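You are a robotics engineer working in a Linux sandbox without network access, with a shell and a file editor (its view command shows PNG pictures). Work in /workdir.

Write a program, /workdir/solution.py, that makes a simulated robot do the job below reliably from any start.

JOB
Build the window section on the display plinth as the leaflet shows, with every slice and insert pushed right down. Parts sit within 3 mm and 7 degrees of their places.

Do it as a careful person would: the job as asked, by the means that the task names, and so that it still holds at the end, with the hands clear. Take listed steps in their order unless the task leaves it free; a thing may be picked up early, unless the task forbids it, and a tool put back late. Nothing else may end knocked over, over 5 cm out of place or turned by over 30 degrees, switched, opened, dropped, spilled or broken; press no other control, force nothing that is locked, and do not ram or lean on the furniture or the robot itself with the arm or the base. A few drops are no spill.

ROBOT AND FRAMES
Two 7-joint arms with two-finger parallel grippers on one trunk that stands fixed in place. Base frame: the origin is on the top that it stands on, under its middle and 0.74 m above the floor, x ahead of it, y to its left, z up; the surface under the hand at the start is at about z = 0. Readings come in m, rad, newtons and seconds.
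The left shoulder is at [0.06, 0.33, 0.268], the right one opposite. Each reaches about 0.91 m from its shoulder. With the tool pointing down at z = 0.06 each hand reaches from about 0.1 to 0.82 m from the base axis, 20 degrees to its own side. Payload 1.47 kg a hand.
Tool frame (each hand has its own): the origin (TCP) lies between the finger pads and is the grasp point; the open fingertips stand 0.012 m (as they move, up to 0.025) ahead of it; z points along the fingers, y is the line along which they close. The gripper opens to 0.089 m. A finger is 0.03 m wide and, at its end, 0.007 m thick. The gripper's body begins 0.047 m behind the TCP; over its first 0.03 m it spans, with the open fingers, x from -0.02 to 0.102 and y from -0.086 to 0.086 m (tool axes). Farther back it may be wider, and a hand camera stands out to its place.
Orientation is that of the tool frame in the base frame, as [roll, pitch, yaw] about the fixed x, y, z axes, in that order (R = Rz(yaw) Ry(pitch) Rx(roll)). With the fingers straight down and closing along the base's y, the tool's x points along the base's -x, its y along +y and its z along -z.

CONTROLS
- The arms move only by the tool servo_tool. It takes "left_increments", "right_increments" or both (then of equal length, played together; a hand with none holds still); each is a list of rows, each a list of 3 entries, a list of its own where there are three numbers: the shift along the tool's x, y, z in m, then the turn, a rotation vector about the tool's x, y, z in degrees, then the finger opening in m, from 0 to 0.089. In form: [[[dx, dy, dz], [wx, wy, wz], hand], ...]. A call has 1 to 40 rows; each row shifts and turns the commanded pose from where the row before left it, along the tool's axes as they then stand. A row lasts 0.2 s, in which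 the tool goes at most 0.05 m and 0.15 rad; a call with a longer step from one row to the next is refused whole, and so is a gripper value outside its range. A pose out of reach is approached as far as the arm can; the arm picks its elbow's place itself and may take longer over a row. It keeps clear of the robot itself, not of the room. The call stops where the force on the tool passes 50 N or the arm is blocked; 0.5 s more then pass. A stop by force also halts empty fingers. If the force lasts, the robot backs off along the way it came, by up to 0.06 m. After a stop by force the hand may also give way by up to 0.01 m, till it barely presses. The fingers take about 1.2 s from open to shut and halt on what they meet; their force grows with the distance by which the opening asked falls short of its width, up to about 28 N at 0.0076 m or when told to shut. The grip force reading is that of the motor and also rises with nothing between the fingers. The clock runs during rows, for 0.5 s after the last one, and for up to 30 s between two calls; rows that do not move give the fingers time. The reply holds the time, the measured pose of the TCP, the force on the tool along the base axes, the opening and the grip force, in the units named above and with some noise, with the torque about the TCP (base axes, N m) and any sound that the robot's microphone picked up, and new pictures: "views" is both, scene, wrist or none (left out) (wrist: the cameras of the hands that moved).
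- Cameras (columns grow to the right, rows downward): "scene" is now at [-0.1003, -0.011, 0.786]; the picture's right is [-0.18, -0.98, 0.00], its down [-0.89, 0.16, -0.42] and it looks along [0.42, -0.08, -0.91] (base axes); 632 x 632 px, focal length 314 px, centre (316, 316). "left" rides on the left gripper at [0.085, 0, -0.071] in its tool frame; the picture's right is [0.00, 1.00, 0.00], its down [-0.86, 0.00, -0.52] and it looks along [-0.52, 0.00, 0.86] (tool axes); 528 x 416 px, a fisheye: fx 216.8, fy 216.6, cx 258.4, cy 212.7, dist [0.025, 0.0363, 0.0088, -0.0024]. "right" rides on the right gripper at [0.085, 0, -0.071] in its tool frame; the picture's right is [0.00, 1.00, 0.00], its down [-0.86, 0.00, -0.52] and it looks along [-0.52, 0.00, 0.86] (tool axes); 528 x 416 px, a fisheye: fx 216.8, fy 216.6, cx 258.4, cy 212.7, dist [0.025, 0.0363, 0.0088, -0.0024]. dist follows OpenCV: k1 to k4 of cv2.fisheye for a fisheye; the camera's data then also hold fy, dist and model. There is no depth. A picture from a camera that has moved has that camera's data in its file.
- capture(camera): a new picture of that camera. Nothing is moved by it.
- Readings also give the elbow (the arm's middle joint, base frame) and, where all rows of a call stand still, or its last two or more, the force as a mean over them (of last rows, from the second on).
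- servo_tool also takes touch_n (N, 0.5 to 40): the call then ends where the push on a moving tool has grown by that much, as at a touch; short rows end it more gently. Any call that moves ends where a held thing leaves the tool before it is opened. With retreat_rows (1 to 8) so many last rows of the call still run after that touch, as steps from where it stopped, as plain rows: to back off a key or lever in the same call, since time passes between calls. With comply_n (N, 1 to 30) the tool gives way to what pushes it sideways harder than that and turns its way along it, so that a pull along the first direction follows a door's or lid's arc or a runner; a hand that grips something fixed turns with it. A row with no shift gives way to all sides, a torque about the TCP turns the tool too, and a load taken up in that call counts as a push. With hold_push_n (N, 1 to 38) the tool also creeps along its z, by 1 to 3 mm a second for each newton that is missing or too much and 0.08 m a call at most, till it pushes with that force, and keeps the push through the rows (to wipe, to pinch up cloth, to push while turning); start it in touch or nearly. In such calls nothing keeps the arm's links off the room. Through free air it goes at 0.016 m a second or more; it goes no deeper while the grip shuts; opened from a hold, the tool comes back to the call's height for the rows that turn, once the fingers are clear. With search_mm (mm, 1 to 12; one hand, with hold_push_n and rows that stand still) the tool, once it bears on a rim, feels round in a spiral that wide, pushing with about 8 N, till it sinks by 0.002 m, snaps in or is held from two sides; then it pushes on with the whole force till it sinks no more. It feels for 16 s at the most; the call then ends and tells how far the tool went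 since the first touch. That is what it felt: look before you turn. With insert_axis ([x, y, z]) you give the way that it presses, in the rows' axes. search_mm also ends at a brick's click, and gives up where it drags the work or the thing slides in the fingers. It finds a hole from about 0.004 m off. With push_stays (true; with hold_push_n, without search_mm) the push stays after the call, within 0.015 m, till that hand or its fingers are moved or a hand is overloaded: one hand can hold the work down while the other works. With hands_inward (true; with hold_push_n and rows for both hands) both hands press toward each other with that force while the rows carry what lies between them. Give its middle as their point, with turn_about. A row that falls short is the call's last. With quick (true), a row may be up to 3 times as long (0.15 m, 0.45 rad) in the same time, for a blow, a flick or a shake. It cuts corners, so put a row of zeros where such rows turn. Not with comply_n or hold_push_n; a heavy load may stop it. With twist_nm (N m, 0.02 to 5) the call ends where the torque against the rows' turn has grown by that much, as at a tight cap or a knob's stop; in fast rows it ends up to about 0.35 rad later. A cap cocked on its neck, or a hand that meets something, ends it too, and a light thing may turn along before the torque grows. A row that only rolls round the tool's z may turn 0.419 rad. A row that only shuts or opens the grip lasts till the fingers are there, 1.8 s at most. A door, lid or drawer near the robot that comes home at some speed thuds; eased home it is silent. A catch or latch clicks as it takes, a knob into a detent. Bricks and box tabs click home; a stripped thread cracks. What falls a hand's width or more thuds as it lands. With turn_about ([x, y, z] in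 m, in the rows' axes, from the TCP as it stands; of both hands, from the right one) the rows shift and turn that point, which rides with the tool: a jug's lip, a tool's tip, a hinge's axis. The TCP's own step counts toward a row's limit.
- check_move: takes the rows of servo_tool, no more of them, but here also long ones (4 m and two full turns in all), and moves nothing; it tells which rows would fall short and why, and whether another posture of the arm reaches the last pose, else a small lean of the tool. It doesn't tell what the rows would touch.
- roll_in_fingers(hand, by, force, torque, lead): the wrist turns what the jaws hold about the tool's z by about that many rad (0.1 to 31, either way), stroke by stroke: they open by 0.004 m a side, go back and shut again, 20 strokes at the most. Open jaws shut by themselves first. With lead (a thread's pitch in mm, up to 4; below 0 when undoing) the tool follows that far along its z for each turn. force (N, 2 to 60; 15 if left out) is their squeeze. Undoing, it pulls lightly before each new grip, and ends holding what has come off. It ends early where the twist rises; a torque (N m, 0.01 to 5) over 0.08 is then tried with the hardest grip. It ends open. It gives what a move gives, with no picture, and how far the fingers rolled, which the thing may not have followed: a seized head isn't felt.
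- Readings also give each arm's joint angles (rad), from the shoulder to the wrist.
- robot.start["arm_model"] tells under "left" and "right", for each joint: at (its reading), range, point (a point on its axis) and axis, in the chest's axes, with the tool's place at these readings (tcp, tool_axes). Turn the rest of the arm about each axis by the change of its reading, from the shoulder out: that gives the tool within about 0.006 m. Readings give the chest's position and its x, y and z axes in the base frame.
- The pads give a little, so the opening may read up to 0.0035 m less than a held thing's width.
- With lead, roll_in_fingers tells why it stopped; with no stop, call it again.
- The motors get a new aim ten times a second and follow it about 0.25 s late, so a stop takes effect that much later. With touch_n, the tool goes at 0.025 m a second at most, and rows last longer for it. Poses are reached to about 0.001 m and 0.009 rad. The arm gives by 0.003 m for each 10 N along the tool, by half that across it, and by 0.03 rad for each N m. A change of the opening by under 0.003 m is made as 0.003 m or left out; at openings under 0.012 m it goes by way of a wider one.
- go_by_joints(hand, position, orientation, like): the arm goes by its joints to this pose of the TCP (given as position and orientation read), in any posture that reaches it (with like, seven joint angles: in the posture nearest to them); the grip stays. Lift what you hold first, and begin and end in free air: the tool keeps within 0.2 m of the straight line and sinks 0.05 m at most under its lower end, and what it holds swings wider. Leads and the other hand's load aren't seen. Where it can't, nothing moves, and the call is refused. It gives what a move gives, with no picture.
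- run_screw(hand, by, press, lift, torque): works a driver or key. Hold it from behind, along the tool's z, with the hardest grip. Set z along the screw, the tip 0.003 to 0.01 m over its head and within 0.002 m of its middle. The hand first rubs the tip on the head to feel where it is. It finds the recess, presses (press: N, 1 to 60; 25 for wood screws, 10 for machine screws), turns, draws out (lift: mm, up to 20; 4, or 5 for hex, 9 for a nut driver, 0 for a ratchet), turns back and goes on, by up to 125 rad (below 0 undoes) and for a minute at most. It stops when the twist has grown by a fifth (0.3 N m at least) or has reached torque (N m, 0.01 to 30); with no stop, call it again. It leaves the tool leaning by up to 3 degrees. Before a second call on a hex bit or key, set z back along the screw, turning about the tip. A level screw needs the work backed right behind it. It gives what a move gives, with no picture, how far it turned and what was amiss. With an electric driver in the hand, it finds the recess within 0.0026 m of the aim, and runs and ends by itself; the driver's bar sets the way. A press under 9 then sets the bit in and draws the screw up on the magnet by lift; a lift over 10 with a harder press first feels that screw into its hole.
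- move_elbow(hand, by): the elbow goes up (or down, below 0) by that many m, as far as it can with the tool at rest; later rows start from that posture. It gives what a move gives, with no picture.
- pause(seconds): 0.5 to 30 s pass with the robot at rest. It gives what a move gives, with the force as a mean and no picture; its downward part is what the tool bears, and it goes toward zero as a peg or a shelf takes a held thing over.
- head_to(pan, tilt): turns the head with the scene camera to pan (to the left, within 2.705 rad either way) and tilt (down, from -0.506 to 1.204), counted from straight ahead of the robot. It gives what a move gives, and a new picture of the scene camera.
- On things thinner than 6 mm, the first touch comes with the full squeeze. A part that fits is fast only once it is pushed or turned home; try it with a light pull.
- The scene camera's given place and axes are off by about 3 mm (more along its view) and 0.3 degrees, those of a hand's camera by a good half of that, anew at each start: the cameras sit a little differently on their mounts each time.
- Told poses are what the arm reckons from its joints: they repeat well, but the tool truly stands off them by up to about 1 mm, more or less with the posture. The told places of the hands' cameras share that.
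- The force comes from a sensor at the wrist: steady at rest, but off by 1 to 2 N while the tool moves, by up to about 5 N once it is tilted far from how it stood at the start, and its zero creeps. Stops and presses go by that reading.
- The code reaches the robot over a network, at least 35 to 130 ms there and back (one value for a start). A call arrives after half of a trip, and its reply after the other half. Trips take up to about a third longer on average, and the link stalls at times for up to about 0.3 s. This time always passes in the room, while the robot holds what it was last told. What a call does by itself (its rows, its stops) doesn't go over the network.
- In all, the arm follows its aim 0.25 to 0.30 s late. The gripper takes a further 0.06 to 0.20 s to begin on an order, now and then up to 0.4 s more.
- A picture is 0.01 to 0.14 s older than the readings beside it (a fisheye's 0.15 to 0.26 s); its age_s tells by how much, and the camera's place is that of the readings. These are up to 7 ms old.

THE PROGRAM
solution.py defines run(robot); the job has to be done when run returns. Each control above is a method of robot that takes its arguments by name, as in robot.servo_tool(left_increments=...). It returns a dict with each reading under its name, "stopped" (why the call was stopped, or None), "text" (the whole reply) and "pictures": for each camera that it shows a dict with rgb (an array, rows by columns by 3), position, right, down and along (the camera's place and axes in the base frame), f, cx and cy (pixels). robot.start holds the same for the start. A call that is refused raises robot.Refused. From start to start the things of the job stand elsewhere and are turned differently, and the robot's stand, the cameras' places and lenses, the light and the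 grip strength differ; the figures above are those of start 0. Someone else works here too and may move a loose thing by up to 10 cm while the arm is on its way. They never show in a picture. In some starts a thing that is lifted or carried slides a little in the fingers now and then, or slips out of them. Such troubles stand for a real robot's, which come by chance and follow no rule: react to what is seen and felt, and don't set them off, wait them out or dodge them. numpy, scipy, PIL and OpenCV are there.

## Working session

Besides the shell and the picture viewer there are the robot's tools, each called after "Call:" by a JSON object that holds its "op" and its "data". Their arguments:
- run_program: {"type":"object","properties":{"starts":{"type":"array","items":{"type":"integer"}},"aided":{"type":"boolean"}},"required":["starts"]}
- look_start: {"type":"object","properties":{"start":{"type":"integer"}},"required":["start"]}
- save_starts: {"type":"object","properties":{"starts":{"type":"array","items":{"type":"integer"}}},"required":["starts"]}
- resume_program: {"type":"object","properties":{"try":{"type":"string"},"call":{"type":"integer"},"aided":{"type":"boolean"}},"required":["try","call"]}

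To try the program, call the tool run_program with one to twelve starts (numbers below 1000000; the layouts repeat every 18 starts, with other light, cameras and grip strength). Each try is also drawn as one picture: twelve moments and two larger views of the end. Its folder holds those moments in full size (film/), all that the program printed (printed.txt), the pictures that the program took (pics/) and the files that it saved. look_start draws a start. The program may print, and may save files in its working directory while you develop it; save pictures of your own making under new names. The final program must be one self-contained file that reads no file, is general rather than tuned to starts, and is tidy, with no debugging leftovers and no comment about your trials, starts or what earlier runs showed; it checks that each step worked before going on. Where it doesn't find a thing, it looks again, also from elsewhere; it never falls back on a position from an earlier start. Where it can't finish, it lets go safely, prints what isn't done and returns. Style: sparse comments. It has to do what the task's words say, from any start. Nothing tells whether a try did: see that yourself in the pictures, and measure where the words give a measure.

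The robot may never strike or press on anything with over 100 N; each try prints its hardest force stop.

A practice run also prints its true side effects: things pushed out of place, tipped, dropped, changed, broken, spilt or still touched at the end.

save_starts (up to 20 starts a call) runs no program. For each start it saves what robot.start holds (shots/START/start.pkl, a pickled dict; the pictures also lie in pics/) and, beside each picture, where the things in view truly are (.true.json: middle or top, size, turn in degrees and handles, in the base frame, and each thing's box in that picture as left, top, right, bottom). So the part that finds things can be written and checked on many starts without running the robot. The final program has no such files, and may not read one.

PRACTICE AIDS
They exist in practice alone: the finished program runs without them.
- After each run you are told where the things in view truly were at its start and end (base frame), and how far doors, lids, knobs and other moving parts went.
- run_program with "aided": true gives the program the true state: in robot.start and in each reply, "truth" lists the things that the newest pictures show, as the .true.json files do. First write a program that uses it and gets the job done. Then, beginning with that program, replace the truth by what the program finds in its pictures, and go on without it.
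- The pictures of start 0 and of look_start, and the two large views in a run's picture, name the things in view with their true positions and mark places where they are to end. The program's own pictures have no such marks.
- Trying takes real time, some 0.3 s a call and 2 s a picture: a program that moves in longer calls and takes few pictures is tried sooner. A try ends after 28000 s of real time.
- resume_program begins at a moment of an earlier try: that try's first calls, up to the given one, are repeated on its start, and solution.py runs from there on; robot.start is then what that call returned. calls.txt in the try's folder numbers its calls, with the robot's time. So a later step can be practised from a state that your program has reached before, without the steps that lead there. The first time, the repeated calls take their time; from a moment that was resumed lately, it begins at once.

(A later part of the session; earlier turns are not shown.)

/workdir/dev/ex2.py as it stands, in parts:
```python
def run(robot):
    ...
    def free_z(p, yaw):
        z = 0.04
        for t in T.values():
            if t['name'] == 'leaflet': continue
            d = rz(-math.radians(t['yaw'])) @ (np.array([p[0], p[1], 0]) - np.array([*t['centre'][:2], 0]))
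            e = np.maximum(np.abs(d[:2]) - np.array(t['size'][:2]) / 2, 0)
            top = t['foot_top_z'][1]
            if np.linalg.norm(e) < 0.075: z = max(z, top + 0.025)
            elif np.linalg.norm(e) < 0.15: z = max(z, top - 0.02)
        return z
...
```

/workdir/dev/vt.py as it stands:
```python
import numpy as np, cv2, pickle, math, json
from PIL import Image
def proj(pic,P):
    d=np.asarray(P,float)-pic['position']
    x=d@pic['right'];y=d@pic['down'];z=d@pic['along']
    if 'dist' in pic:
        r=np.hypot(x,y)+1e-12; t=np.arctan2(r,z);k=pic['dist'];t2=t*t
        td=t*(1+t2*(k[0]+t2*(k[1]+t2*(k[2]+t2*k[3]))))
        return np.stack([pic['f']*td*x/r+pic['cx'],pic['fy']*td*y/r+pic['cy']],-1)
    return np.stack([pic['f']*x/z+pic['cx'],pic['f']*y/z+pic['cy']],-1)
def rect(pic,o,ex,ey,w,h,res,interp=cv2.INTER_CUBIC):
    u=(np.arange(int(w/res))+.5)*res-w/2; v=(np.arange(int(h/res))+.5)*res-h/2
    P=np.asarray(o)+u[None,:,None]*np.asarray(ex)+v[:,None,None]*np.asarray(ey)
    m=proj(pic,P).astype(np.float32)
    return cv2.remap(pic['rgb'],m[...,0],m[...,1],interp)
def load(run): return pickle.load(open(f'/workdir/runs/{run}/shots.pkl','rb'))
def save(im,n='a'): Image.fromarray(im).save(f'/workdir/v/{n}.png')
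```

View /workdir/v/a.png

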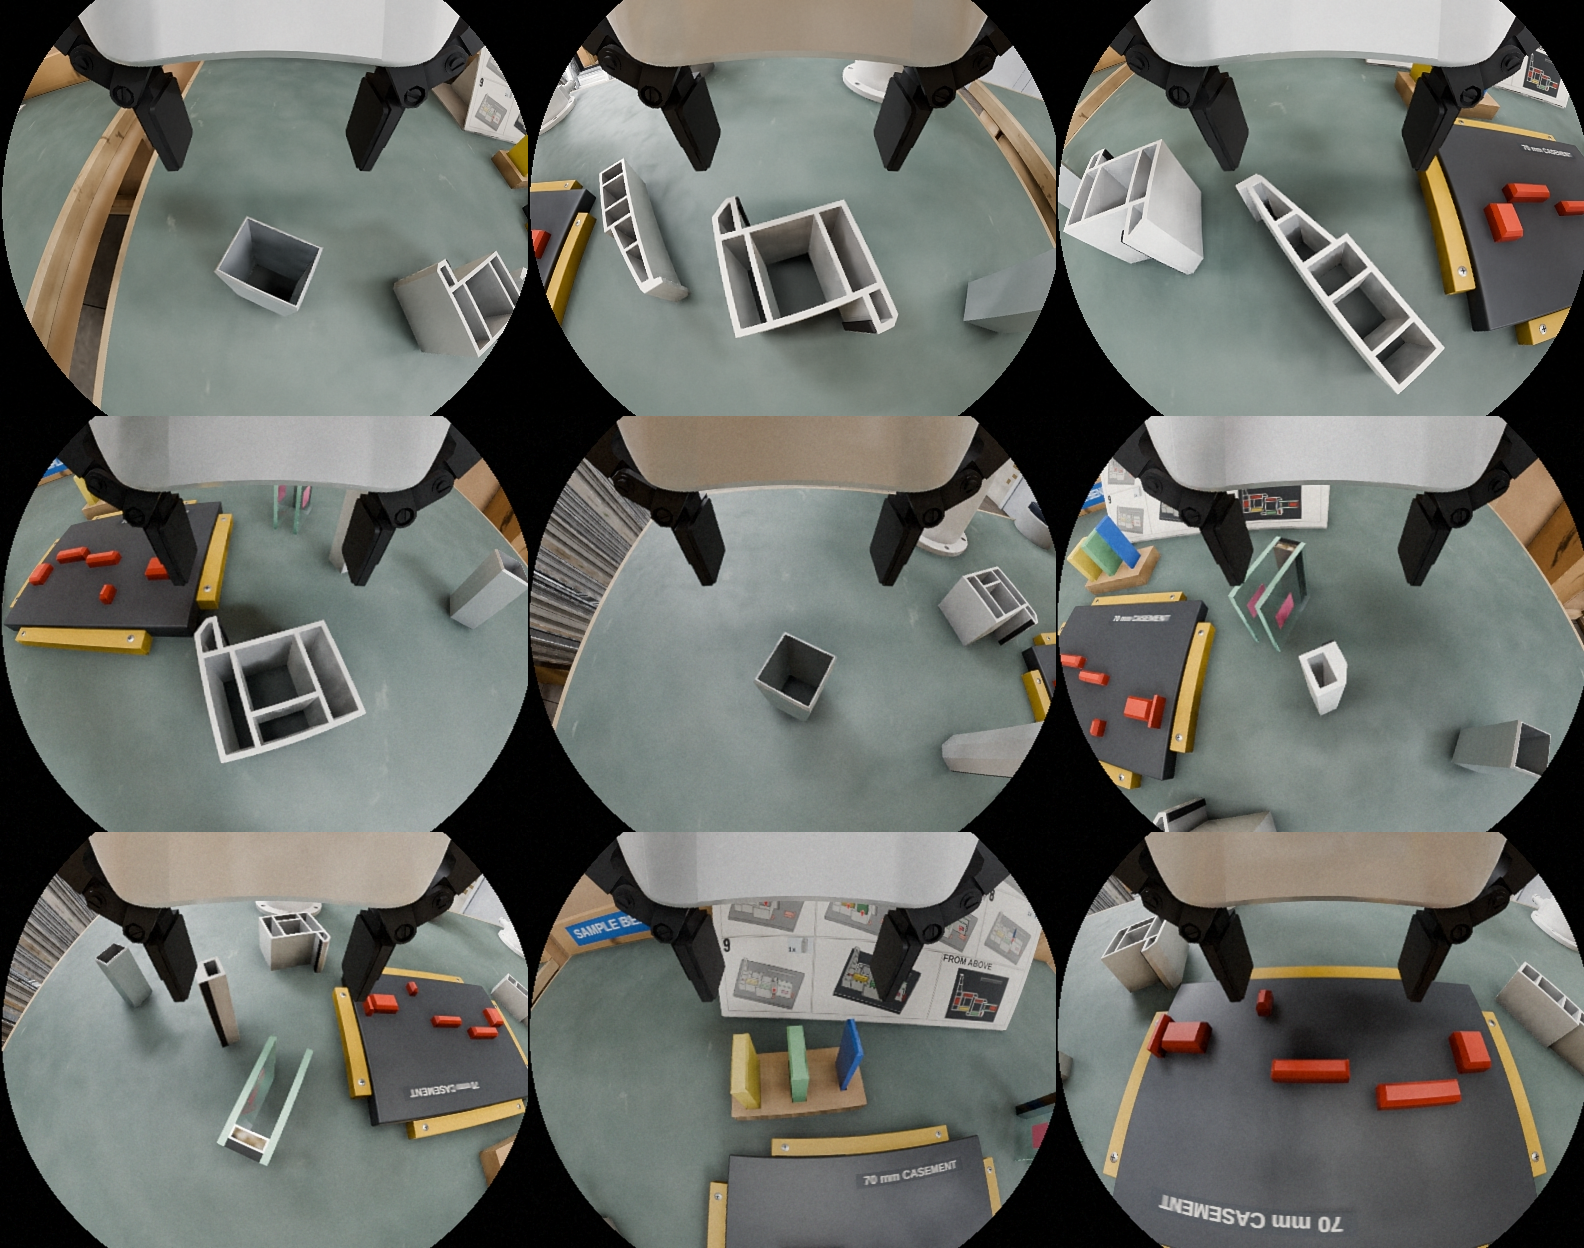

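```bash
cd /workdir/dev; cat >> vt.py <<'EOF'
def truth(start):
    T={}
    for c in ['scene','left','right']:
        for t in json.load(open(f'/workdir/shots/{start%18}/pics/000_{c}.true.json'))['things']: T[t['name']]=t
    return T
def grid(im,w,h,res,step=10):
    im=im.copy()
    for k in range(-20,21):
        x=int(round((k*step*1e-3+w/2)/res)); y=int(round((h/2-k*step*1e-3)/res))
        if 0<=x<im.shape[1]:
            im[::3,x]=(0,255,255); cv2.putText(im,str(k*step),(x+2,12),0,0.45,(255,255,0),1)
        if 0<=y<im.shape[0]:
            im[y,::3]=(0,255,255); cv2.putText(im,str(k*step),(2,y-2),0,0.45,(255,255,0),1)
    return im
def topview(pic,t,w,h,res,z=None,dyaw=0):
    a=math.radians(t['yaw']+dyaw); ex=np.array([math.cos(a),math.sin(a),0]); ey=np.array([-math.sin(a),math.cos(a),0])
    return rect(pic,[*t['centre'][:2],t['foot_top_z'][1] if z is None else z],ex,-ey,w,h,res)
EOF
python3 -c "
from vt import *
S=load('003_start1');T=truth(1)
r=1e-4
a=grid(topview(S[4]['pic'],T['sash slice'],.096,.08,r),.096,.08,r)
b=grid(topview(S[12]['pic'],T['frame slice'],.084,.08,r),.084,.08,r)
c=grid(topview(S[8]['pic'],T['cill slice'],.14,.045,r,dyaw=90),.14,.045,r)
d=grid(topview(S[20]['pic'],T['bead slice'],.04,.045,r),.04,.045,r)
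e=grid(topview(S[24]['pic'],T['glazing slice'],.085,.045,r),.085,.045,r)
f=grid(topview(S[0]['pic'],T['wide steel insert'],.05,.045,r),.05,.045,r)
g=grid(topview(S[16]['pic'],T['square steel insert'],.045,.045,r),.045,.045,r)
rows=[np.hstack([a,b]),np.hstack([c,d]),np.hstack([e,f,g])]
W=min(x.shape[1] for x in rows)
save(np.vstack([x[:,:W] for x in rows]))
"
```

```text
(no output)
```

View /workdir/v/a.png

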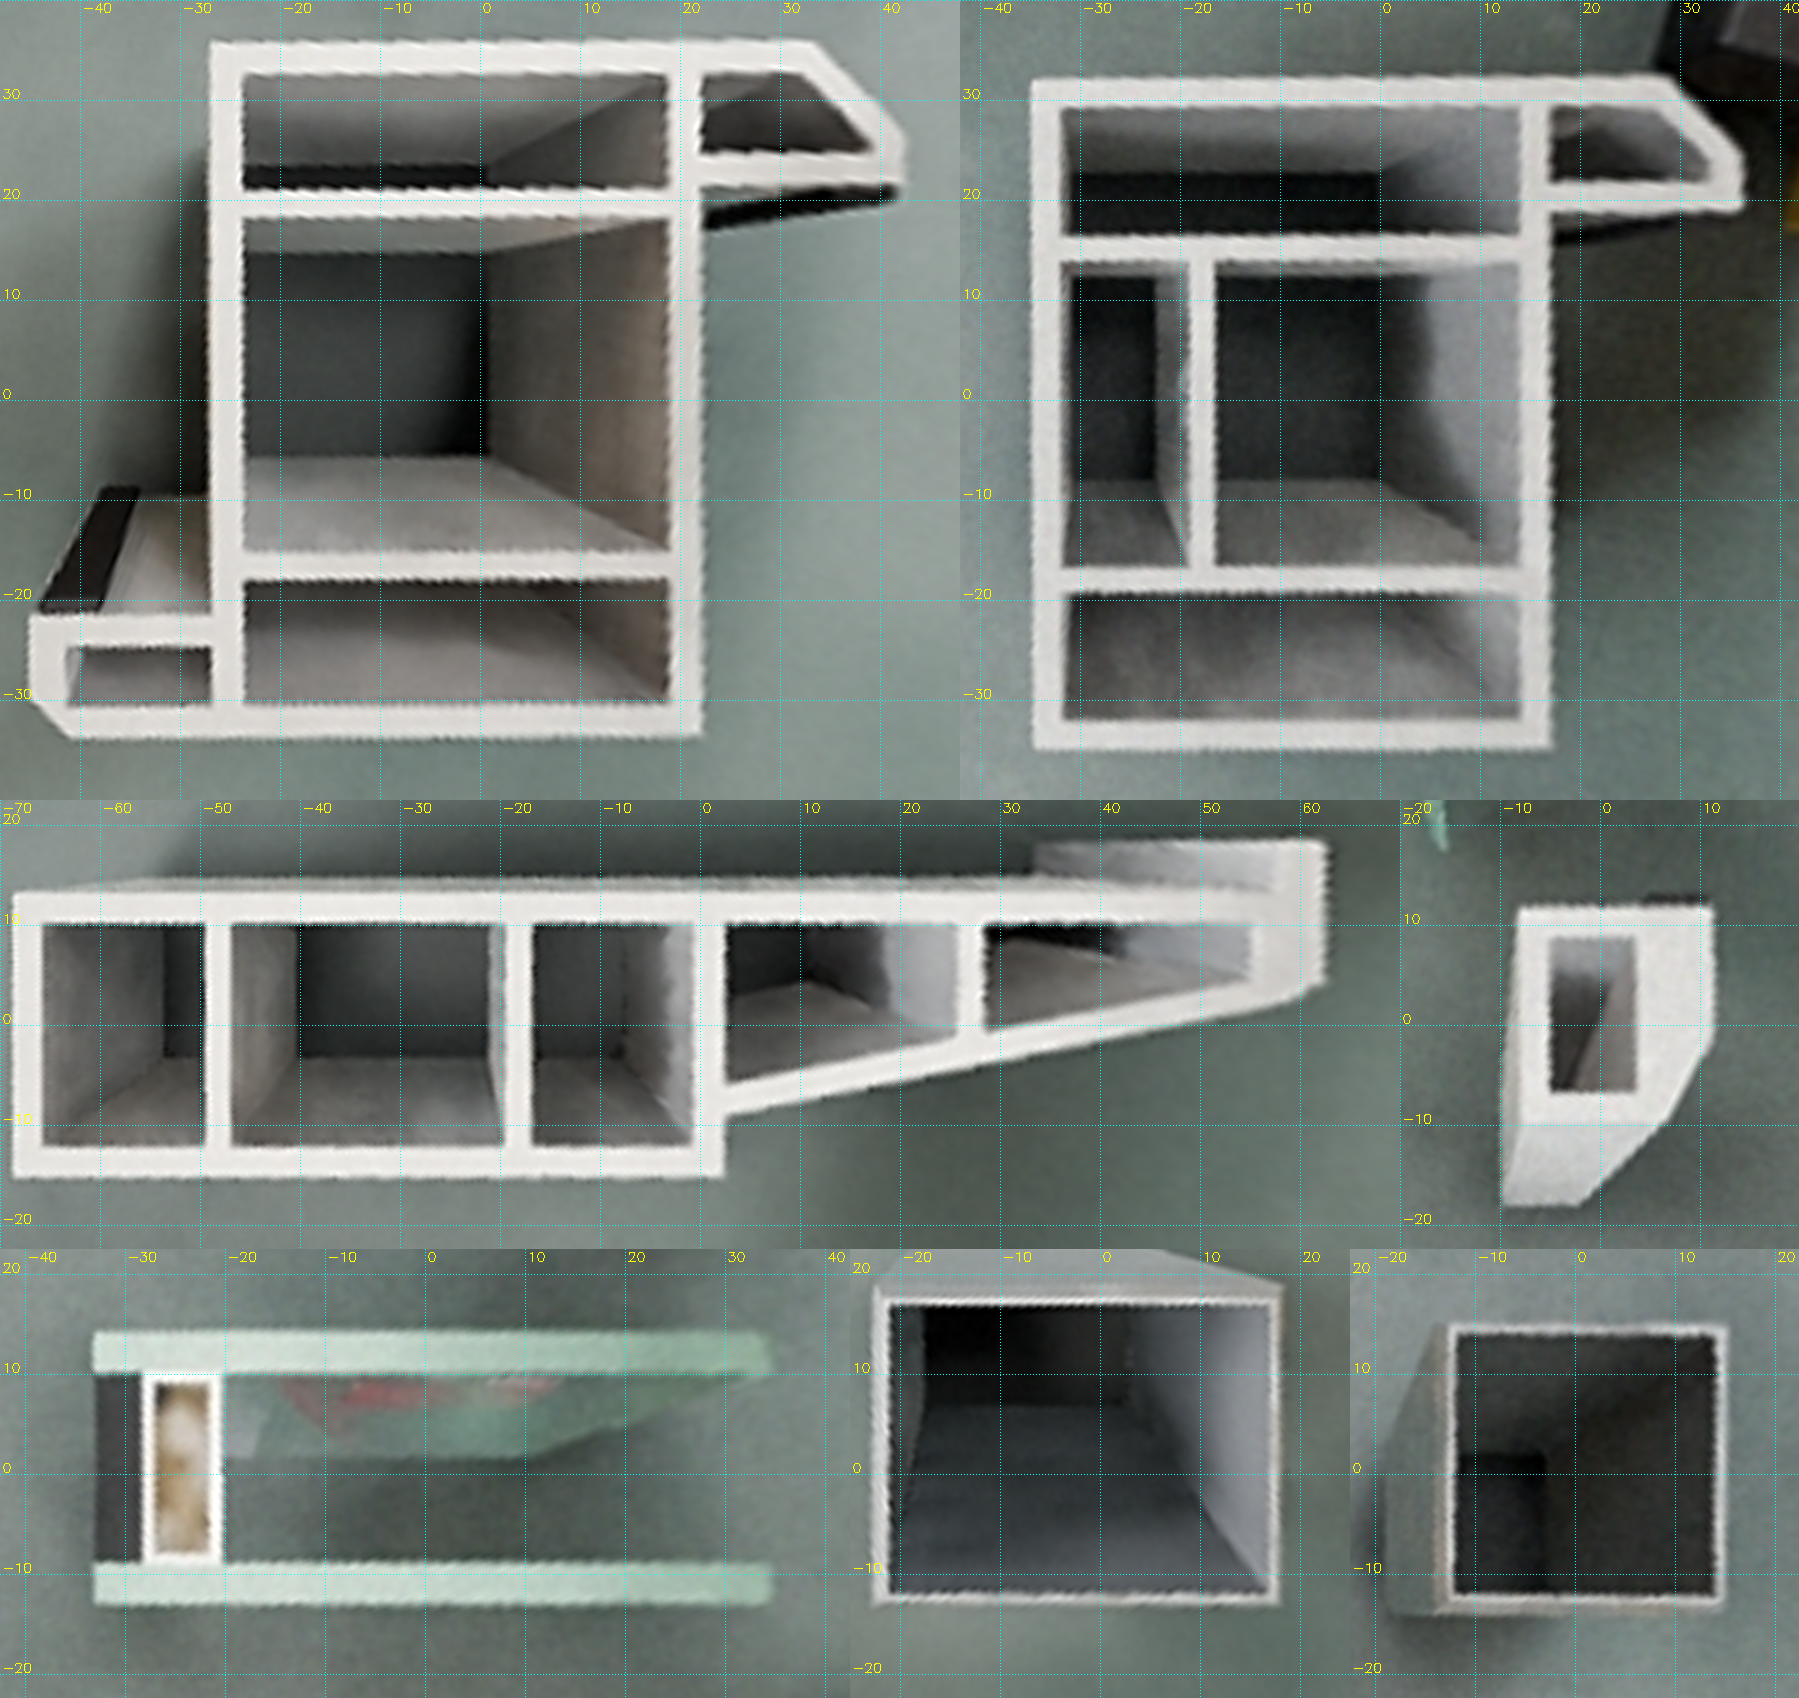

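```bash
cd /workdir/dev; python3 -c "
from vt import *
S=load('003_start1');T=truth(1);S0=load('002_start0');T0=truth(0)
r=1.5e-4
a=grid(topview(S0[6]['pic'],T0['display plinth'],.27,.10,r,z=0.016),.27,.10,r)[200:]
a=grid(rect(S0[6]['pic'],[0.26-0.03,-0.15,0.016],[0,-1,0],[-1,0,0],.27,.09,r),.27,.09,r)
def crop(s,x0,y0,x1,y1,k): return np.array(Image.fromarray(s['pic']['rgb']).rotate(180).crop((x0,y0,x1,y1)).resize(((x1-x0)*k,(y1-y0)*k),Image.LANCZOS))
b=np.hstack([crop(S0[8],265,235,385,355,5),crop(S[28],190,180,350,300,5),crop(S[24],170,110,250,230,5)])
c=np.hstack([crop(S[30],190,150,350,290,4),crop(S0[4],80,276,280,416,4),crop(S[31],80,130,170,270,4)])
save(np.vstack([a[:,:1800],b,c]))
"
```

```text
(no output)
```

View /workdir/v/a.png

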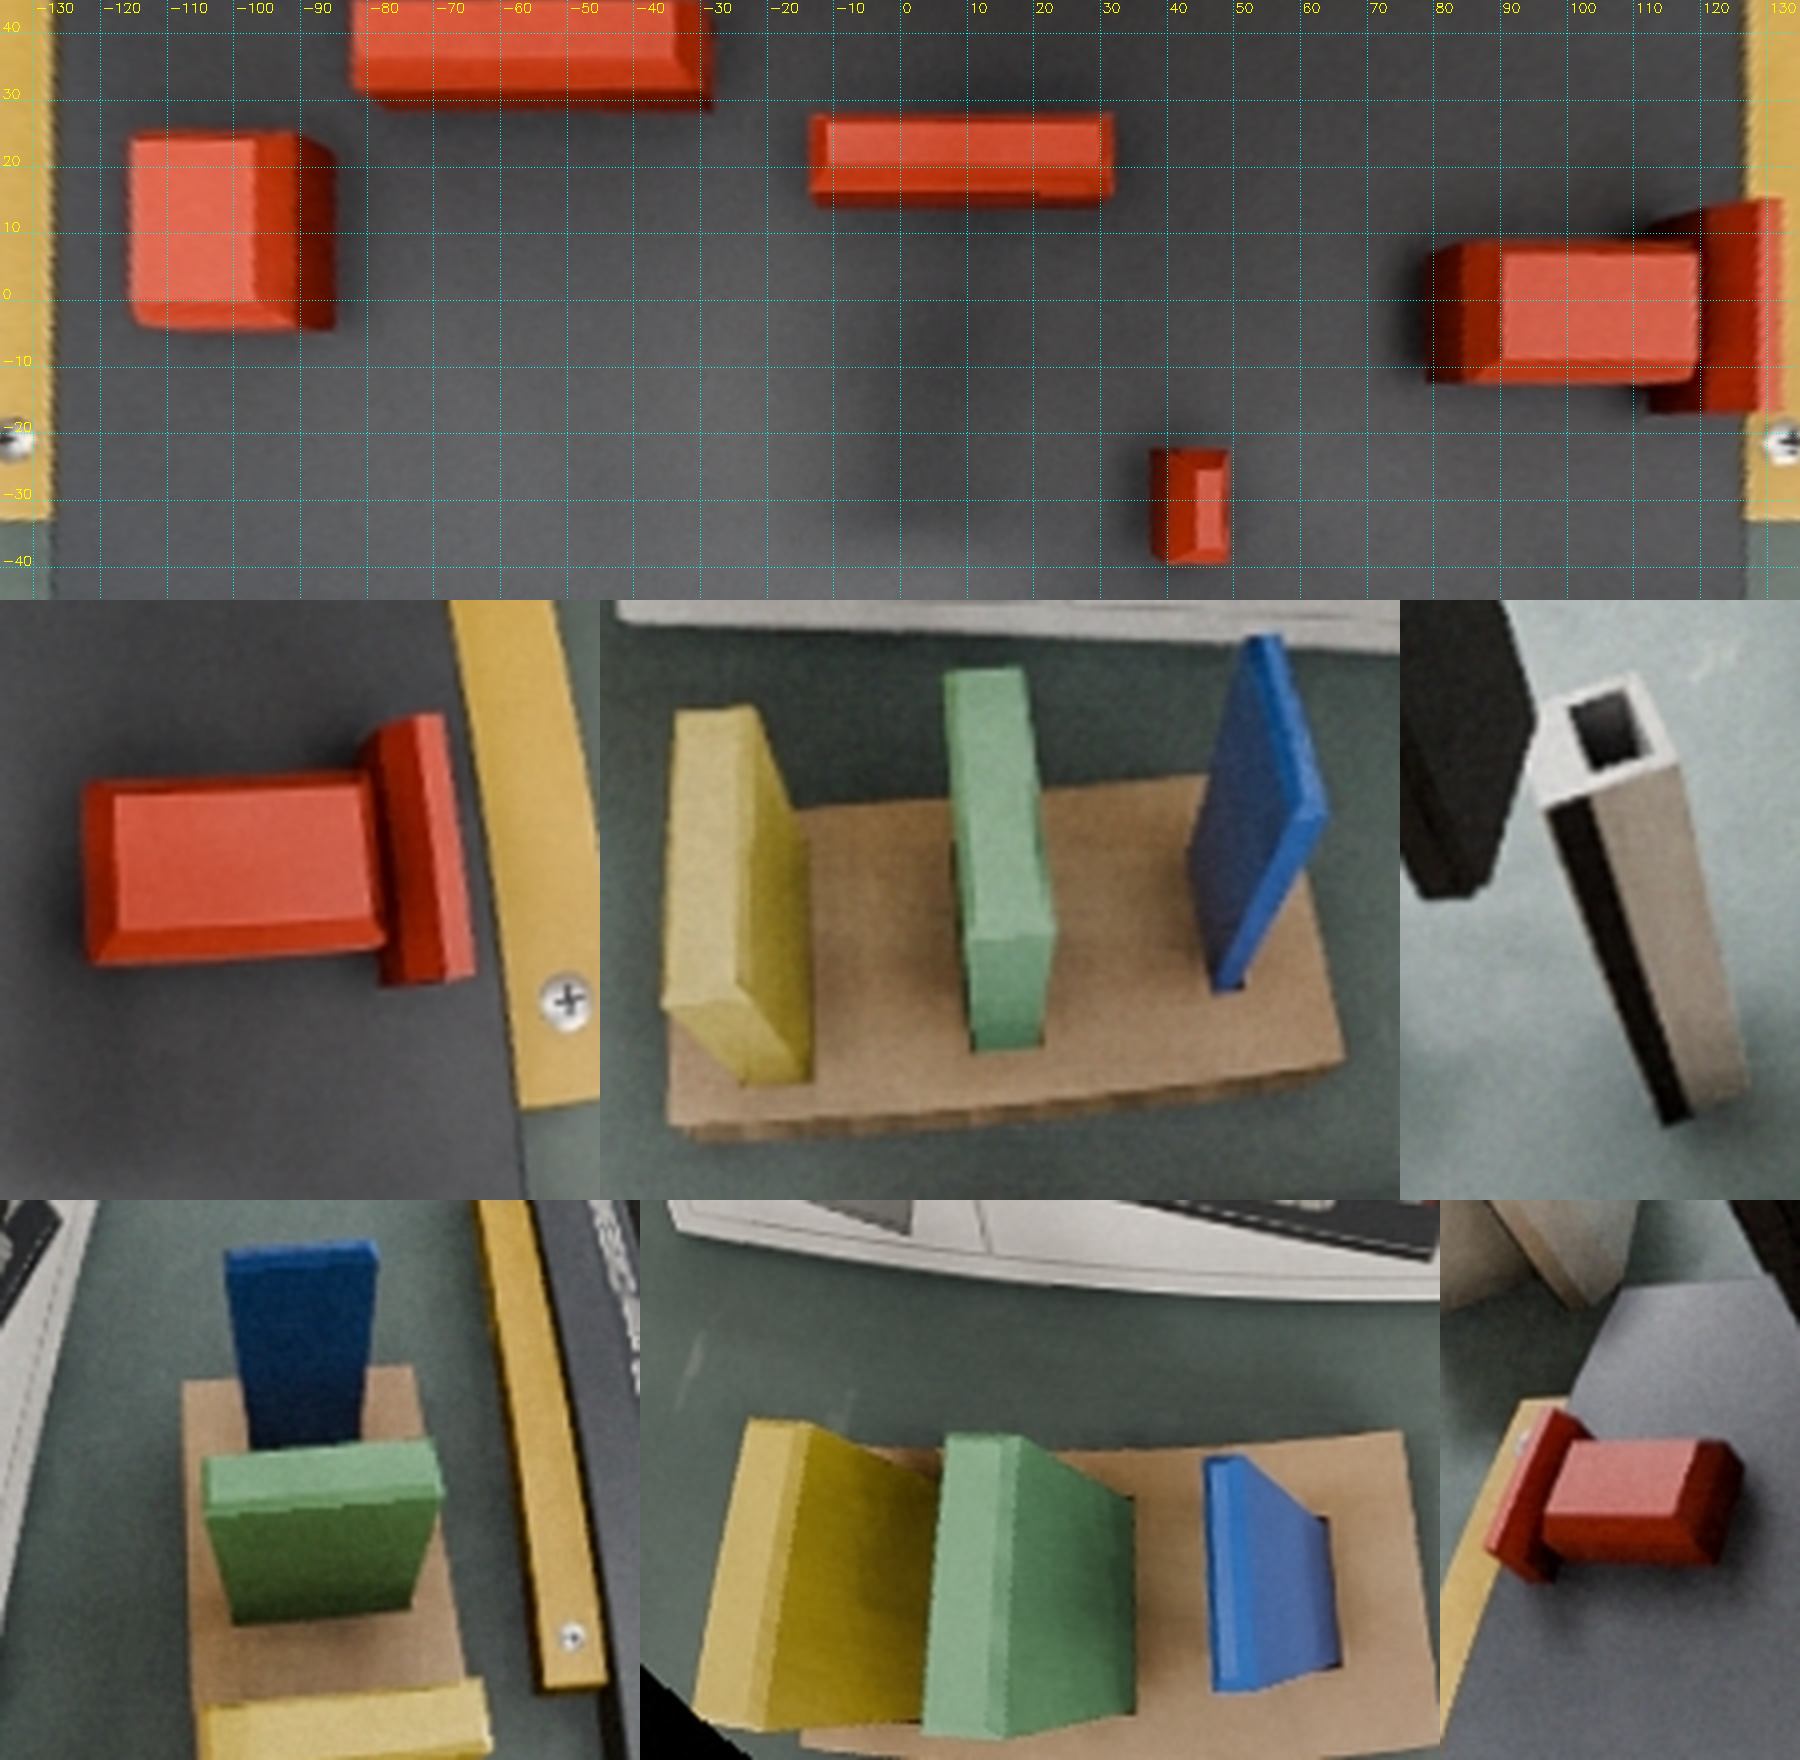

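```bash
cd /workdir/dev; cat > core.py <<'EOF'
import math

import cv2
import numpy as np
from scipy import fft, ndimage
from scipy.spatial.transform import Rotation

MM = 1e-3
DEG = math.pi / 180
EX, EY, EZ = np.eye(3)


# ---------------------------------------------------------------- poses

def rot(vec):
    return Rotation.from_rotvec(np.asarray(vec, float)).as_matrix()


def rotvec(R):
    return Rotation.from_matrix(R).as_rotvec()


def pose(p=(0, 0, 0), R=None):
    T = np.eye(4)
    T[:3, 3] = p
    if R is not None:
        T[:3, :3] = R
    return T


def flat(x, y, yaw=0.0, z=0.0):
    return pose((x, y, z), rot(EZ * yaw))


def inv(T):
    return pose(-T[:3, :3].T @ T[:3, 3], T[:3, :3].T)


def apply(T, P):
    return np.asarray(P, float) @ T[:3, :3].T + T[:3, 3]


def shifted(T, d):
    return pose(T[:3, 3] + d, T[:3, :3])


def yaw_of(T):
    return math.atan2(T[1, 0], T[0, 0])


def wrap(a, period=2 * math.pi):
    return (a + period / 2) % period - period / 2


def unit(v):
    return v / (np.linalg.norm(v, axis=-1, keepdims=True) + 1e-12)


def rectangle(x0, x1, y0, y1):
    return [(x0, y0), (x1, y0), (x1, y1), (x0, y1)]


# ---------------------------------------------------------------- shapes (sizes in mm)

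RIM, OUTLINE = 0, 1


class Shape:
    """Edges to match in pictures and boxes that fill the thing, in its own frame (origin under its middle)."""

    def __init__(self, height, colour, turns=1):
        self.height, self.colour, self.turns = height * MM, colour, turns
        self.edges, self.boxes = [], []

    def box(self, x0, x1, y0, y1, z0=0, z1=None):
        z1 = self.height / MM if z1 is None else z1
        self.boxes.append(np.array([[x0, y0, z0], [x1, y1, z1]]) * MM)
        return self

    def rim(self, polygon, z=None, hole=False, skip=()):
        """Anticlockwise border of a bright upward face."""
        z = self.height / MM if z is None else z
        P = np.array([(x, y, z) for x, y in polygon]) * MM
        for i, (a, b) in enumerate(zip(P, np.roll(P, -1, 0))):
            if i not in skip:
                self.edges.append((a, b, EZ, unit(np.cross(b - a, EZ)) * (-1 if hole else 1), RIM))
        return self

    def loft(self, rings, skip=(), top=True):
        """Outline edges of the solid through anticlockwise rings, given as (polygon, z) from the foot up."""
        L = [np.array([(x, y, z) for x, y in polygon]) * MM for polygon, z in rings]
        n = len(L[0])
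        N = [unit(np.cross(np.roll(a, -1, 0) - a, b - a)) for a, b in zip(L, L[1:])]
        faces = [np.tile(-EZ, (n, 1))] + N + [np.tile(EZ, (n, 1))]
        for k, ring in enumerate(L):
            for i in range(n):
                if (top or k < len(N)) and (k > 0 or i not in skip):
                    self.edges.append((ring[i], ring[(i + 1) % n], faces[k][i], faces[k + 1][i], OUTLINE))
                if k < len(N) and np.cross(N[k][i - 1], N[k][i])[2] > 0 and not (i in skip and (i - 1) % n in skip):
                    self.edges.append((ring[i], L[k + 1][i], N[k][i - 1], N[k][i], OUTLINE))
        return self

    def sample(self, spacing=1.5 * MM, margin=0.8 * MM, counts=None):
        rows = []
        self.counts = []
        for k, (a, b, n1, n2, kind) in enumerate(self.edges):
            length = np.linalg.norm(b - a)
            t = (b - a) / length
            n = max(1, int((length - 2 * margin) / spacing)) if counts is None else counts[k]
            self.counts.append(n)
            for s in margin + (np.arange(n) + 0.5) / n * (length - 2 * margin):
                rows.append([*(a + t * s), *t, *n1, *n2, kind, k])
        rows = np.array(rows)
        self.points, self.tangent, self.n1, self.n2 = (rows[:, 3 * i:3 * i + 3] for i in range(4))
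        self.kind, self.edge = rows[:, 12].astype(int), rows[:, 13].astype(int)
        return self


# ---------------------------------------------------------------- pictures

def likeness(rgb, colour):
    """How much each pixel has the named colour, from 0 to 1."""
    r, g, b = np.moveaxis(rgb + 6.0, -1, 0)
    if colour == 'red':
        m = (r / np.maximum(g, b) - 1.35) / 0.4
    elif colour == 'yellow':
        m = np.minimum((np.minimum(r, g) / b - 1.25) / 0.25, (g / r - 0.78) / 0.06)
    elif colour == 'green':
        m = (g / np.maximum(r, b) - 1.12) / 0.12
    elif colour == 'blue':
        m = (b / r - 1.3) / 0.35
    else:
        return np.ones_like(r)
    return np.clip(m, 0, 1)


class View:
    def __init__(self, picture, mount=None):
        self.rgb = picture['rgb'].astype(np.float32)
        axes = Rotation.from_matrix(np.column_stack([picture[k] for k in ('right', 'down', 'along')])).as_matrix()
        self.told = pose(picture['position'], axes)
        self.mount = np.eye(4) if mount is None else mount
        self.focal = np.array([picture['f'], picture.get('fy', picture['f'])])
        self.centre = np.array([picture['cx'], picture['cy']])
        self.dist = picture.get('dist')
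        self.valid = np.ones(self.rgb.shape[:2], np.float32)
        self.blockers = []

    @property
    def T(self):
        return self.told @ self.mount

    def project(self, P):
        c = apply(inv(self.T), P)
        if self.dist is None:
            return c[..., :2] / np.maximum(c[..., 2:], 1e-3) * self.focal + self.centre
        r = np.hypot(c[..., 0], c[..., 1]) + 1e-12
        a = np.minimum(np.arctan2(r, c[..., 2]), 1.5)
        k, s = self.dist, a * a
        a = a * (1 + s * (k[0] + s * (k[1] + s * (k[2] + s * k[3]))))
        return c[..., :2] * (a / r)[..., None] * self.focal + self.centre

    def read(self, image, uv):
        return np.stack([ndimage.map_coordinates(c, [uv[..., 1], uv[..., 0]], order=1)
                         for c in np.moveaxis(np.atleast_3d(image), -1, 0)], -1)


def hidden(P, eye, T, boxes, grow):
    """Whether the boxes of a thing at T stand between the points and the eye."""
    Ti = inv(T)
    o = apply(Ti, P)
    d = apply(Ti, eye) - o
    d[np.abs(d) < 1e-9] = 1e-9
    out = np.zeros(len(P), bool)
    for lo, hi in boxes:
        a, b = (lo - grow - o) / d, (hi + grow - o) / d
        near, far = np.minimum(a, b).max(1), np.maximum(a, b).min(1)
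        out |= (near < far) & (far > 0.01) & (near < 1)
    return out


def measure(view, shape, T, reach, blockers=()):
    """For each visible model point: its place, px per m of shift, px to the edge seen, and that edge's weight."""
    R, eye = T[:3, :3], view.T[:3, 3]
    P = apply(T, shape.points)
    n1, n2 = shape.n1 @ R.T, shape.n2 @ R.T
    ray = unit(eye - P)
    f1, f2 = (n1 * ray).sum(1), (n2 * ray).sum(1)
    rim = shape.kind == RIM
    keep = np.where(rim, f1 > 0.1, f1 * f2 < 0)
    keep &= rim | ~hidden(P, eye, T, shape.boxes, -1.3 * MM)
    for Tb, boxes in [*view.blockers, *blockers]:
        keep &= ~hidden(P, eye, Tb, boxes, 0.5 * MM)
    uv = view.project(P)
    keep &= view.read(view.valid, uv)[:, 0] > 0.99
    index = np.flatnonzero(keep)
    P, uv, rim = P[index], uv[index], rim[index]
    J = np.stack([view.project(P + 1e-5 * e) - uv for e in np.eye(3)], -1) / 1e-5
    t = unit(np.einsum('nij,nj->ni', J, shape.tangent[index] @ R.T))
    n = t[:, ::-1] * [1, -1]
    outward = np.where(rim[:, None], n2[index], n1[index] + n2[index])
    n *= np.sign(np.einsum('ni,nij,nj->n', n, J, outward))[:, None]
    g = np.einsum('ni,nij->nj', n, J)

    s = np.arange(-math.ceil(reach) - 3, math.ceil(reach) + 3.1, 0.5)
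    line = uv[:, None] + n[:, None] * s[:, None]
    profile = sum(view.read(view.rgb, line + t[:, None] * k) for k in (-1, 0, 1)) / 3
    slope = ndimage.gaussian_filter1d(profile, 1.0, axis=1, order=1) * 2
    strength = np.where(rim[:, None], np.maximum(-slope.mean(2), 0), np.sqrt((slope ** 2).mean(2)))
    score = strength / (strength + 12)
    if shape.colour not in ('white', 'steel'):
        like = likeness(profile, shape.colour)
        inner, outer = np.roll(like, 3, 1), np.roll(like, -3, 1)
        score = score * np.where(rim[:, None], inner, np.clip(inner - outer, 0, 1))
    peak = (strength >= np.roll(strength, 1, 1)) & (strength > np.roll(strength, -1, 1)) & (np.abs(s) <= reach)
    score = np.where(peak & (strength > 2.5), score, 0)
    best = np.clip(np.argmax(score * np.exp(-0.7 * (s / reach) ** 2), 1), 1, len(s) - 2)
    rows = np.arange(len(P))
    a, b, c = (strength[rows, best + k] for k in (-1, 0, 1))
    d = s[best] + 0.25 * np.clip((a - c) / np.minimum(a - 2 * b + c, -1e-6), -1, 1)
    return index, P, g, d, score[rows, best]
EOF
cat > bundle.py <<'EOF'
import sys
from core import *
import vt
def block(w,d,h,c,ch,colour,turns):
    r=lambda k: rectangle(-w/2+k,w/2-k,-d/2+k,d/2-k)
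    return Shape(h,colour,turns).loft([(r(c),0),(r(0),ch),(r(0),h-ch),(r(c),h)]).box(-w/2,w/2,-d/2,d/2)
def vec(poly): return [v for p in poly for v in p]
def pts(v): return list(zip(v[::2],v[1::2]))
def prism(h,outer,holes):
    n=len(outer)*2; x0=vec(outer)+[v for k in holes for v in vec(k)]
    def f(x):
        s=Shape(h,'white').rim(pts(x[:n])); i=n
        for k in holes: s.rim(pts(x[i:i+2*len(k)]),hole=True); i+=2*len(k)
        return s
    return f,np.array(x0,float)
R=rectangle
M={}
M['frame slice']=prism(50,[(-37,-35),(17,-35),(17,21),(37,21),(37,27),(29,35),(-37,35)],[R(-34,14,18.5,32),R(-34,-20.5,-16,16),R(-18,14,-16,16),R(-34,14,-32,-18.5),[(17,24),(34,24),(34,25.8),(27.8,32),(17,32)]])
M['sash slice']=prism(60,[(-39,-34),(23,-34),(23,20),(43,20),(43,25),(34,34),(-25,34),(-25,-22),(-43,-22),(-43,-30)],[R(-22,20,19.5,31),R(-22,20,-16,17),R(-22,20,-31,-18.5),R(-40,-25,-31,-25),[(23,23),(40,23),(40,23.8),(32.8,31),(23,31)]])
M['cill slice']=prism(40,[(-11.5,-64.5),(16.5,-64.5),(16.5,5.5),(10.5,5.5),(-0.5,61),(-2.5,64.5),(-16.5,64.5),(-16.5,59.5),(-11.5,59.5)],[R(-8.5,13.5,-61.5,-45.5),R(-8.5,13.5,-43,-16),R(-8.5,13.5,-13.5,2.5),[(-8.5,5.5),(7.3,5.5),(2.7,28.5),(-8.5,28.5)],[(-8.5,31),(2.2,31),(-3,57.5),(-8.5,57.5)]])
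M['bead slice']=prism(90,[(-10,-11),(5,-11),(10,-3),(10,10),(-10,10)],[R(-7,2,-8,7)])
def glaz(x):
    s=Shape(75,'white').rim(R(*x[0:4])).rim(R(*x[4:8])).rim(R(*x[8:12]),skip=(0,2)); return s
M['glazing slice']=(glaz,np.array([-35,35,10,14,-35,35,-14,-10,-30,-22,-10,10.]))
def steel(h):
    def f(x):
        s=block(x[0],x[1],h,x[2],x[3],'steel',2); return s.rim(R(-x[4]/2,x[4]/2,-x[5]/2,x[5]/2),hole=True)
    return f
M['square steel insert']=(steel(74),np.array([31,31,.8,3,28,28.]))
M['wide steel insert']=(steel(84),np.array([41,32,.8,3,38,29.]))
M['yellow foam insert']=(lambda x:block(x[0],x[1],70,x[2],x[3],'yellow',2),np.array([47,12,1,3.]))
M['green foam insert']=(lambda x:block(x[0],x[1],80,x[2],x[3],'green',2),np.array([41,12,1,3.]))
M['blue glazing bridge']=(lambda x:block(x[0],x[1],94,x[2],x[3],'blue',2),np.array([5,28,1,3.]))
def plinth(x):
    s=Shape(31,'red'); z0,z1,z2,c=x[:4]
    for k in range(5):
        a,b,e,f=x[4+4*k:8+4*k]
        s.loft([(R(a,b,e,f),z0),(R(a,b,e,f),z1),(R(a+c,b-c,e+c,f-c),z2)]).box(a,b,e,f,z0,z1)
        s.rim(R(a+c,b-c,e+c,f-c),z2)
    a,b,e,f,z3=x[24:29]
    s.loft([(R(a,b,e,f),z0),(R(a,b,e,f),z3)]).box(a,b,e,f,z0,z3)
    return s
M['display plinth']=(plinth,np.array([16,26,31,2.5,-103.7,-82.8,-35,-8.8,-73.5,-27.5,-2.8,9.5,-12.2,28.5,-16.9,-6.1,36.7,44.6,-66.3,-52.2,77.3,107.3,-42.6,-23.9,111.5,116,-46.5,-19.2,31]))
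def valid_mask():
    m=np.zeros((416,528),np.uint8); cv2.circle(m,(258,213),255,1,-1); m[:4]=0; m[:,:4]=0; m[:,-4:]=0; m[345:]=0
    cv2.fillPoly(m,[np.array([(40,345),(115,300),(158,240),(182,240),(195,290),(165,345)]),np.array([(480,345),(400,300),(360,240),(336,240),(325,290),(355,345)])],0)
    return m.astype(np.float32)
runs=[('002_start0',0),('003_start1',1)]+[(a,int(a.split('start')[1])) for a in sys.argv[1:]]
X={n:M[n][1].copy() for n in M}
V=[];poses={};mounts={}
for run,st in runs:
    T=vt.truth(st)
    for n in M:
        t=T[n]; P=flat(*t['centre'][:2],t['yaw']*DEG,t['foot_top_z'][0])
        if 'blue' in n:
            P=P@pose((0,0,.047))@pose(R=rot(EY*-2.5*DEG))@pose((0,0,-.047))
        poses[run,n]=P
    for s in vt.load(run):
        mounts.setdefault((run,s['hand']),np.eye(4))
        v=View(s['pic'],mounts[run,s['hand']]); v.valid=valid_mask(); v.run=run; v.hand=s['hand']; v.tag=s['tag']; v.err=np.zeros(6); v.told0=v.told.copy(); v.f0=v.focal.copy(); V.append(v)
p0={k:v.copy() for k,v in poses.items()}
BB={n:[np.array([[-t['size'][0]/2,-t['size'][1]/2,0],[t['size'][0]/2,t['size'][1]/2,t['size'][2]]])] for n,t in vt.truth(0).items()}
idx={};N=0
def add(k,n):
    global N; idx[k]=slice(N,N+n); N+=n
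for k in mounts: add(('m',k),6); add(('b',k),1); add(('f',k),3)
for k in poses: add(('p',k),6)
for n in M: add(('x',n),len(X[n]))
for i in range(len(V)): add(('v',i),6)
bias={k:0. for k in mounts}; lens={k:np.zeros(3) for k in mounts}; c0=V[0].centre.copy()
counts={n:M[n][0](X[n]).sample().counts for n in M}
for it,reach in enumerate([9,7,5,4,3,2.5,2,2,1.5,1.5,1.5,1.5]):
    H=np.zeros((N,N));b=np.zeros(N); stats={}
    for n in M:
        sh=M[n][0](X[n]).sample(counts=counts[n])
        D=np.stack([(M[n][0](X[n]+1e-3*e).sample(counts=counts[n]).points-sh.points)/1e-3 for e in np.eye(len(X[n]))],-1)
        for i,v in enumerate(V):
            T=poses[v.run,n]; k=(v.run,v.hand)
            dist=np.linalg.norm(apply(T,[0,0,sh.height])-v.T[:3,3])
            if dist>0.2 or (it<3 and not (v.tag in n or (v.tag.startswith('green') and 'foam' in n))): continue
            bl=[(poses[v.run,o],BB[o]) for o in M if o!=n and o!='display plinth']
            ii,P,g,d,w=measure(v,sh,T,reach,bl)
            if len(ii)<10: continue
            rim=(sh.kind[ii]==RIM)*1.
            d=d-bias[k]*rim
            w=w/(1+(d/(0.3*reach))**2)**2/0.5**2
            Rc=v.T[:3,:3]; eye=v.T[:3,3]
            Jc=np.hstack([-g@Rc,-np.cross(P-eye,g)@Rc])
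            uv=v.project(P); nn=unit(np.stack([g@Rc[:,0],g@Rc[:,1]],1))
            Jp=np.stack([v.project(P+1e-5*e)-uv for e in np.eye(3)],-1)/1e-5
            nn=np.stack([np.linalg.lstsq(j.T,gg,rcond=None)[0] for j,gg in zip(Jp,g)])
            Jf=np.column_stack([((uv-v.centre)*nn).sum(1),nn])
            J=np.hstack([Jc,rim[:,None],Jf,g,np.cross(P-T[:3,3],g),np.einsum('ni,nik->nk',g@T[:3,:3],D[ii]),Jc])
            cols=np.concatenate([np.arange(N)[idx[q]] for q in [('m',k),('b',k),('f',k),('p',(v.run,n)),('x',n),('v',i)]])
            H[np.ix_(cols,cols)]+=J.T@(J*w[:,None]); b[cols]+=J.T@(w*d)
            stats.setdefault(n,[]).append((np.sum(w*d*d),w.sum(),len(d)))
    def prior(k,cur,sig):
        s=idx[k]; W=1/np.broadcast_to(sig,cur.shape)**2; H[s,s]+=np.diag(W); b[s]-=W*cur
    for k,m in mounts.items():
        prior(('m',k),np.r_[m[:3,3],rotvec(m[:3,:3])],np.array([3e-3]*3+[5e-3]*3)); prior(('b',k),np.array([bias[k]]),.5 if it>3 else 1e-3); prior(('f',k),lens[k],np.array([.01,1,1]) if it>5 else 1e-6)
    for k,T in poses.items():
        tl=3e-2 if ('foam' in k[1] or 'blue' in k[1]) else 1e-4
        prior(('p',k),np.r_[T[:3,3]-p0[k][:3,3],rotvec(T[:3,:3]@p0[k][:3,:3].T)],np.array([3e-4,3e-4,3e-5,tl,tl,5e-3])*(1 if 'plinth' not in k[1] else .2)*np.array([5,5,1,1,1,1] if tl>1e-3 else 1))
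    for n in M: prior(('x',n),X[n]-M[n][1],1.5 if it>3 or ('plinth' in n and it>1) else 1e-3)
    for i,v in enumerate(V): prior(('v',i),v.err,np.array([3e-4]*3+[7e-4]*3))
    dx=np.linalg.solve(H,b)
    for k,m in mounts.items():
        q=dx[idx['m',k]]; m[:]=m@pose(q[:3],rot(q[3:])); bias[k]+=dx[idx['b',k]][0]; lens[k]+=dx[idx['f',k]]
    for k,T in poses.items():
        q=dx[idx['p',k]]; T[:3,3]+=q[:3]; T[:3,:3]=rot(q[3:])@T[:3,:3]
    for n in M: X[n]+=dx[idx['x',n]]
    for i,v in enumerate(V):
        v.err+=dx[idx['v',i]]; v.told=v.told0@pose(v.err[:3],rot(v.err[3:])); l=lens[v.run,v.hand]; v.focal=v.f0*(1+l[0]); v.centre=c0+l[1:]
np.set_printoptions(precision=2,suppress=True,linewidth=200)
print({n[:6]:round(float(np.sqrt(sum(a for a,_,_ in s)/sum(a for _,a,_ in s))),2) for n,s in stats.items()})
for k,m in mounts.items(): print(k,m[:3,3]*1e3,rotvec(m[:3,:3])/DEG,'bias',round(bias[k],2),'lens',lens[k]*[100,1,1])
print('view err',np.std([v.err for v in V],0)*np.r_[[1e3]*3,[1/DEG]*3])
for n in M:
    print(n,X[n]); T=poses['003_start1',n]; Q=p0['003_start1',n]; print('    d',(inv(Q)@T)[:3,3]*1e3,rotvec(Q[:3,:3].T@T[:3,:3])/DEG)
EOF
time python3 bundle.py
```

```text
{'frame ': 0.12, 'sash s': 0.1, 'cill s': 0.11, 'bead s': 0.12, 'glazin': 0.11, 'square': 0.16, 'wide s': 0.14, 'yellow': 0.17, 'green ': 0.15, 'blue g': 0.14, 'displa': 0.15}
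('002_start0', 'right') [ 0.53 -0.29  1.84] [ 0.05 -0.07 -0.22] bias 0.11 lens [-0.11  0.24  0.04]
('003_start1', 'left') [0.02 1.17 2.63] [-0.08 -0.13 -0.1 ] bias 0.08 lens [ 0.06 -0.43 -0.21]
('003_start1', 'right') [ 0.69 -0.18 -4.79] [-0.   -0.21 -0.04] bias 0.16 lens [-0.   -0.32 -0.25]
view err [0.18 0.28 0.2  0.01 0.01 0.01]
frame slice [-36.88 -35.06  16.86 -34.97  16.8   20.81  36.7   20.92  36.83  26.76  28.74  34.83 -37.04  34.66 -34.09  18.28  13.73  18.39  13.82  31.86 -34.03  31.76 -33.94 -16.13 -20.6  -16.18 -20.6   15.8
 -34.1   15.78 -18.07 -16.13  13.84 -16.17  13.82  15.84 -18.07  15.82 -33.92 -32.16  13.94 -32.13  13.79 -18.65 -34.09 -18.65  16.78  23.89  33.8   23.86  33.83  25.84  27.77  31.86  16.84  31.9 ]
    d [-0.15 -0.43 -0.01] [ 0.   -0.    0.01]
sash slice [-38.85 -34.07  23.38 -33.9   23.27  20.21  43.25  20.23  43.23  25.32  34.2   34.29 -24.94  34.15 -24.85 -21.9  -42.88 -21.88 -42.74 -29.97 -21.78  19.68  20.15  19.8   20.15  31.22 -21.86  31.13
 -21.71 -15.94  20.26 -15.81  20.17  17.16 -21.8   17.06 -21.64 -30.98  20.31 -30.82  20.25 -18.44 -21.75 -18.5  -39.02 -31.   -24.8  -30.94 -24.79 -25.06 -39.35 -25.01  23.34  23.31  39.82  23.33
  40.18  24.24  33.2   31.25  23.21  31.22]
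    d [0.31 0.19 0.01] [ 0.  -0.   0.1]
cill slice [-11.63 -64.82  16.25 -64.92  16.41   4.94  10.4    4.96  -0.74  60.83  -2.77  63.93 -16.41  63.96 -16.56  59.98 -11.49  59.    -8.72 -61.97  13.31 -62.02  13.37 -45.97  -8.67 -45.95  -8.7  -43.48
  13.32 -43.52  13.36 -16.52  -8.63 -16.47  -8.62 -13.97  13.38 -13.99  13.38   1.98  -8.63   2.02  -8.61   5.     7.36   5.01   2.85  28.05  -8.55  27.98  -8.56  30.48   2.27  30.47  -2.87  57.03
  -8.58  57.03]
    d [-0.15 -0.6  -0.02] [-0.   -0.    0.16]
bead slice [ -9.45 -11.27   5.59 -11.21  10.6   -2.25  10.47  11.14  -9.54  11.    -6.52  -8.32   2.67  -8.23   2.6    8.12  -6.6    8.05]
    d [ 0.19  0.16 -0.01] [-0.    0.    0.01]
glazing slice [-35.29  34.89  10.51  14.67 -35.27  34.95 -13.49  -9.33 -30.23 -22.2  -10.    10.  ]
    d [-0.36 -0.03  0.01] [ 0.   -0.   -0.01]
square steel insert [30.73 31.05  1.82  4.07 27.27 27.31]
    d [-0.08  0.57  0.  ] [-0.   -0.   -0.53]
wide steel insert [40.82 32.14  0.78  2.43 37.51 28.48]
    d [-0.39  0.27  0.  ] [-0.   -0.   -0.05]
yellow foam insert [47.11 12.43  1.44  2.54]
    d [-1.21 -0.83  0.  ] [-0.26  1.09  0.09]
green foam insert [40.99 11.34  1.43  2.68]
    d [-0.32 -0.34  0.  ] [-0.04 -0.01  0.08]
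blue glazing bridge [ 5.07 27.79  1.77  2.52]
    d [ 0.18  0.31 -0.01] [ 0.06 -0.25 -0.09]
display plinth [  17.83   26.18   29.88    2.55 -103.28  -82.24  -35.09   -9.02  -74.25  -27.23   -2.96    9.54  -12.17   28.89  -16.97   -6.48   36.6    44.81  -67.45  -52.03   76.91  107.75  -42.39  -23.48
  109.43  115.38  -46.85  -18.95   30.85]
    d [ 0.01 -0.01  0.  ] [ 0.    0.   -0.01]
real	0m14.030s
user	0m21.055s
sys	0m0.248s
```

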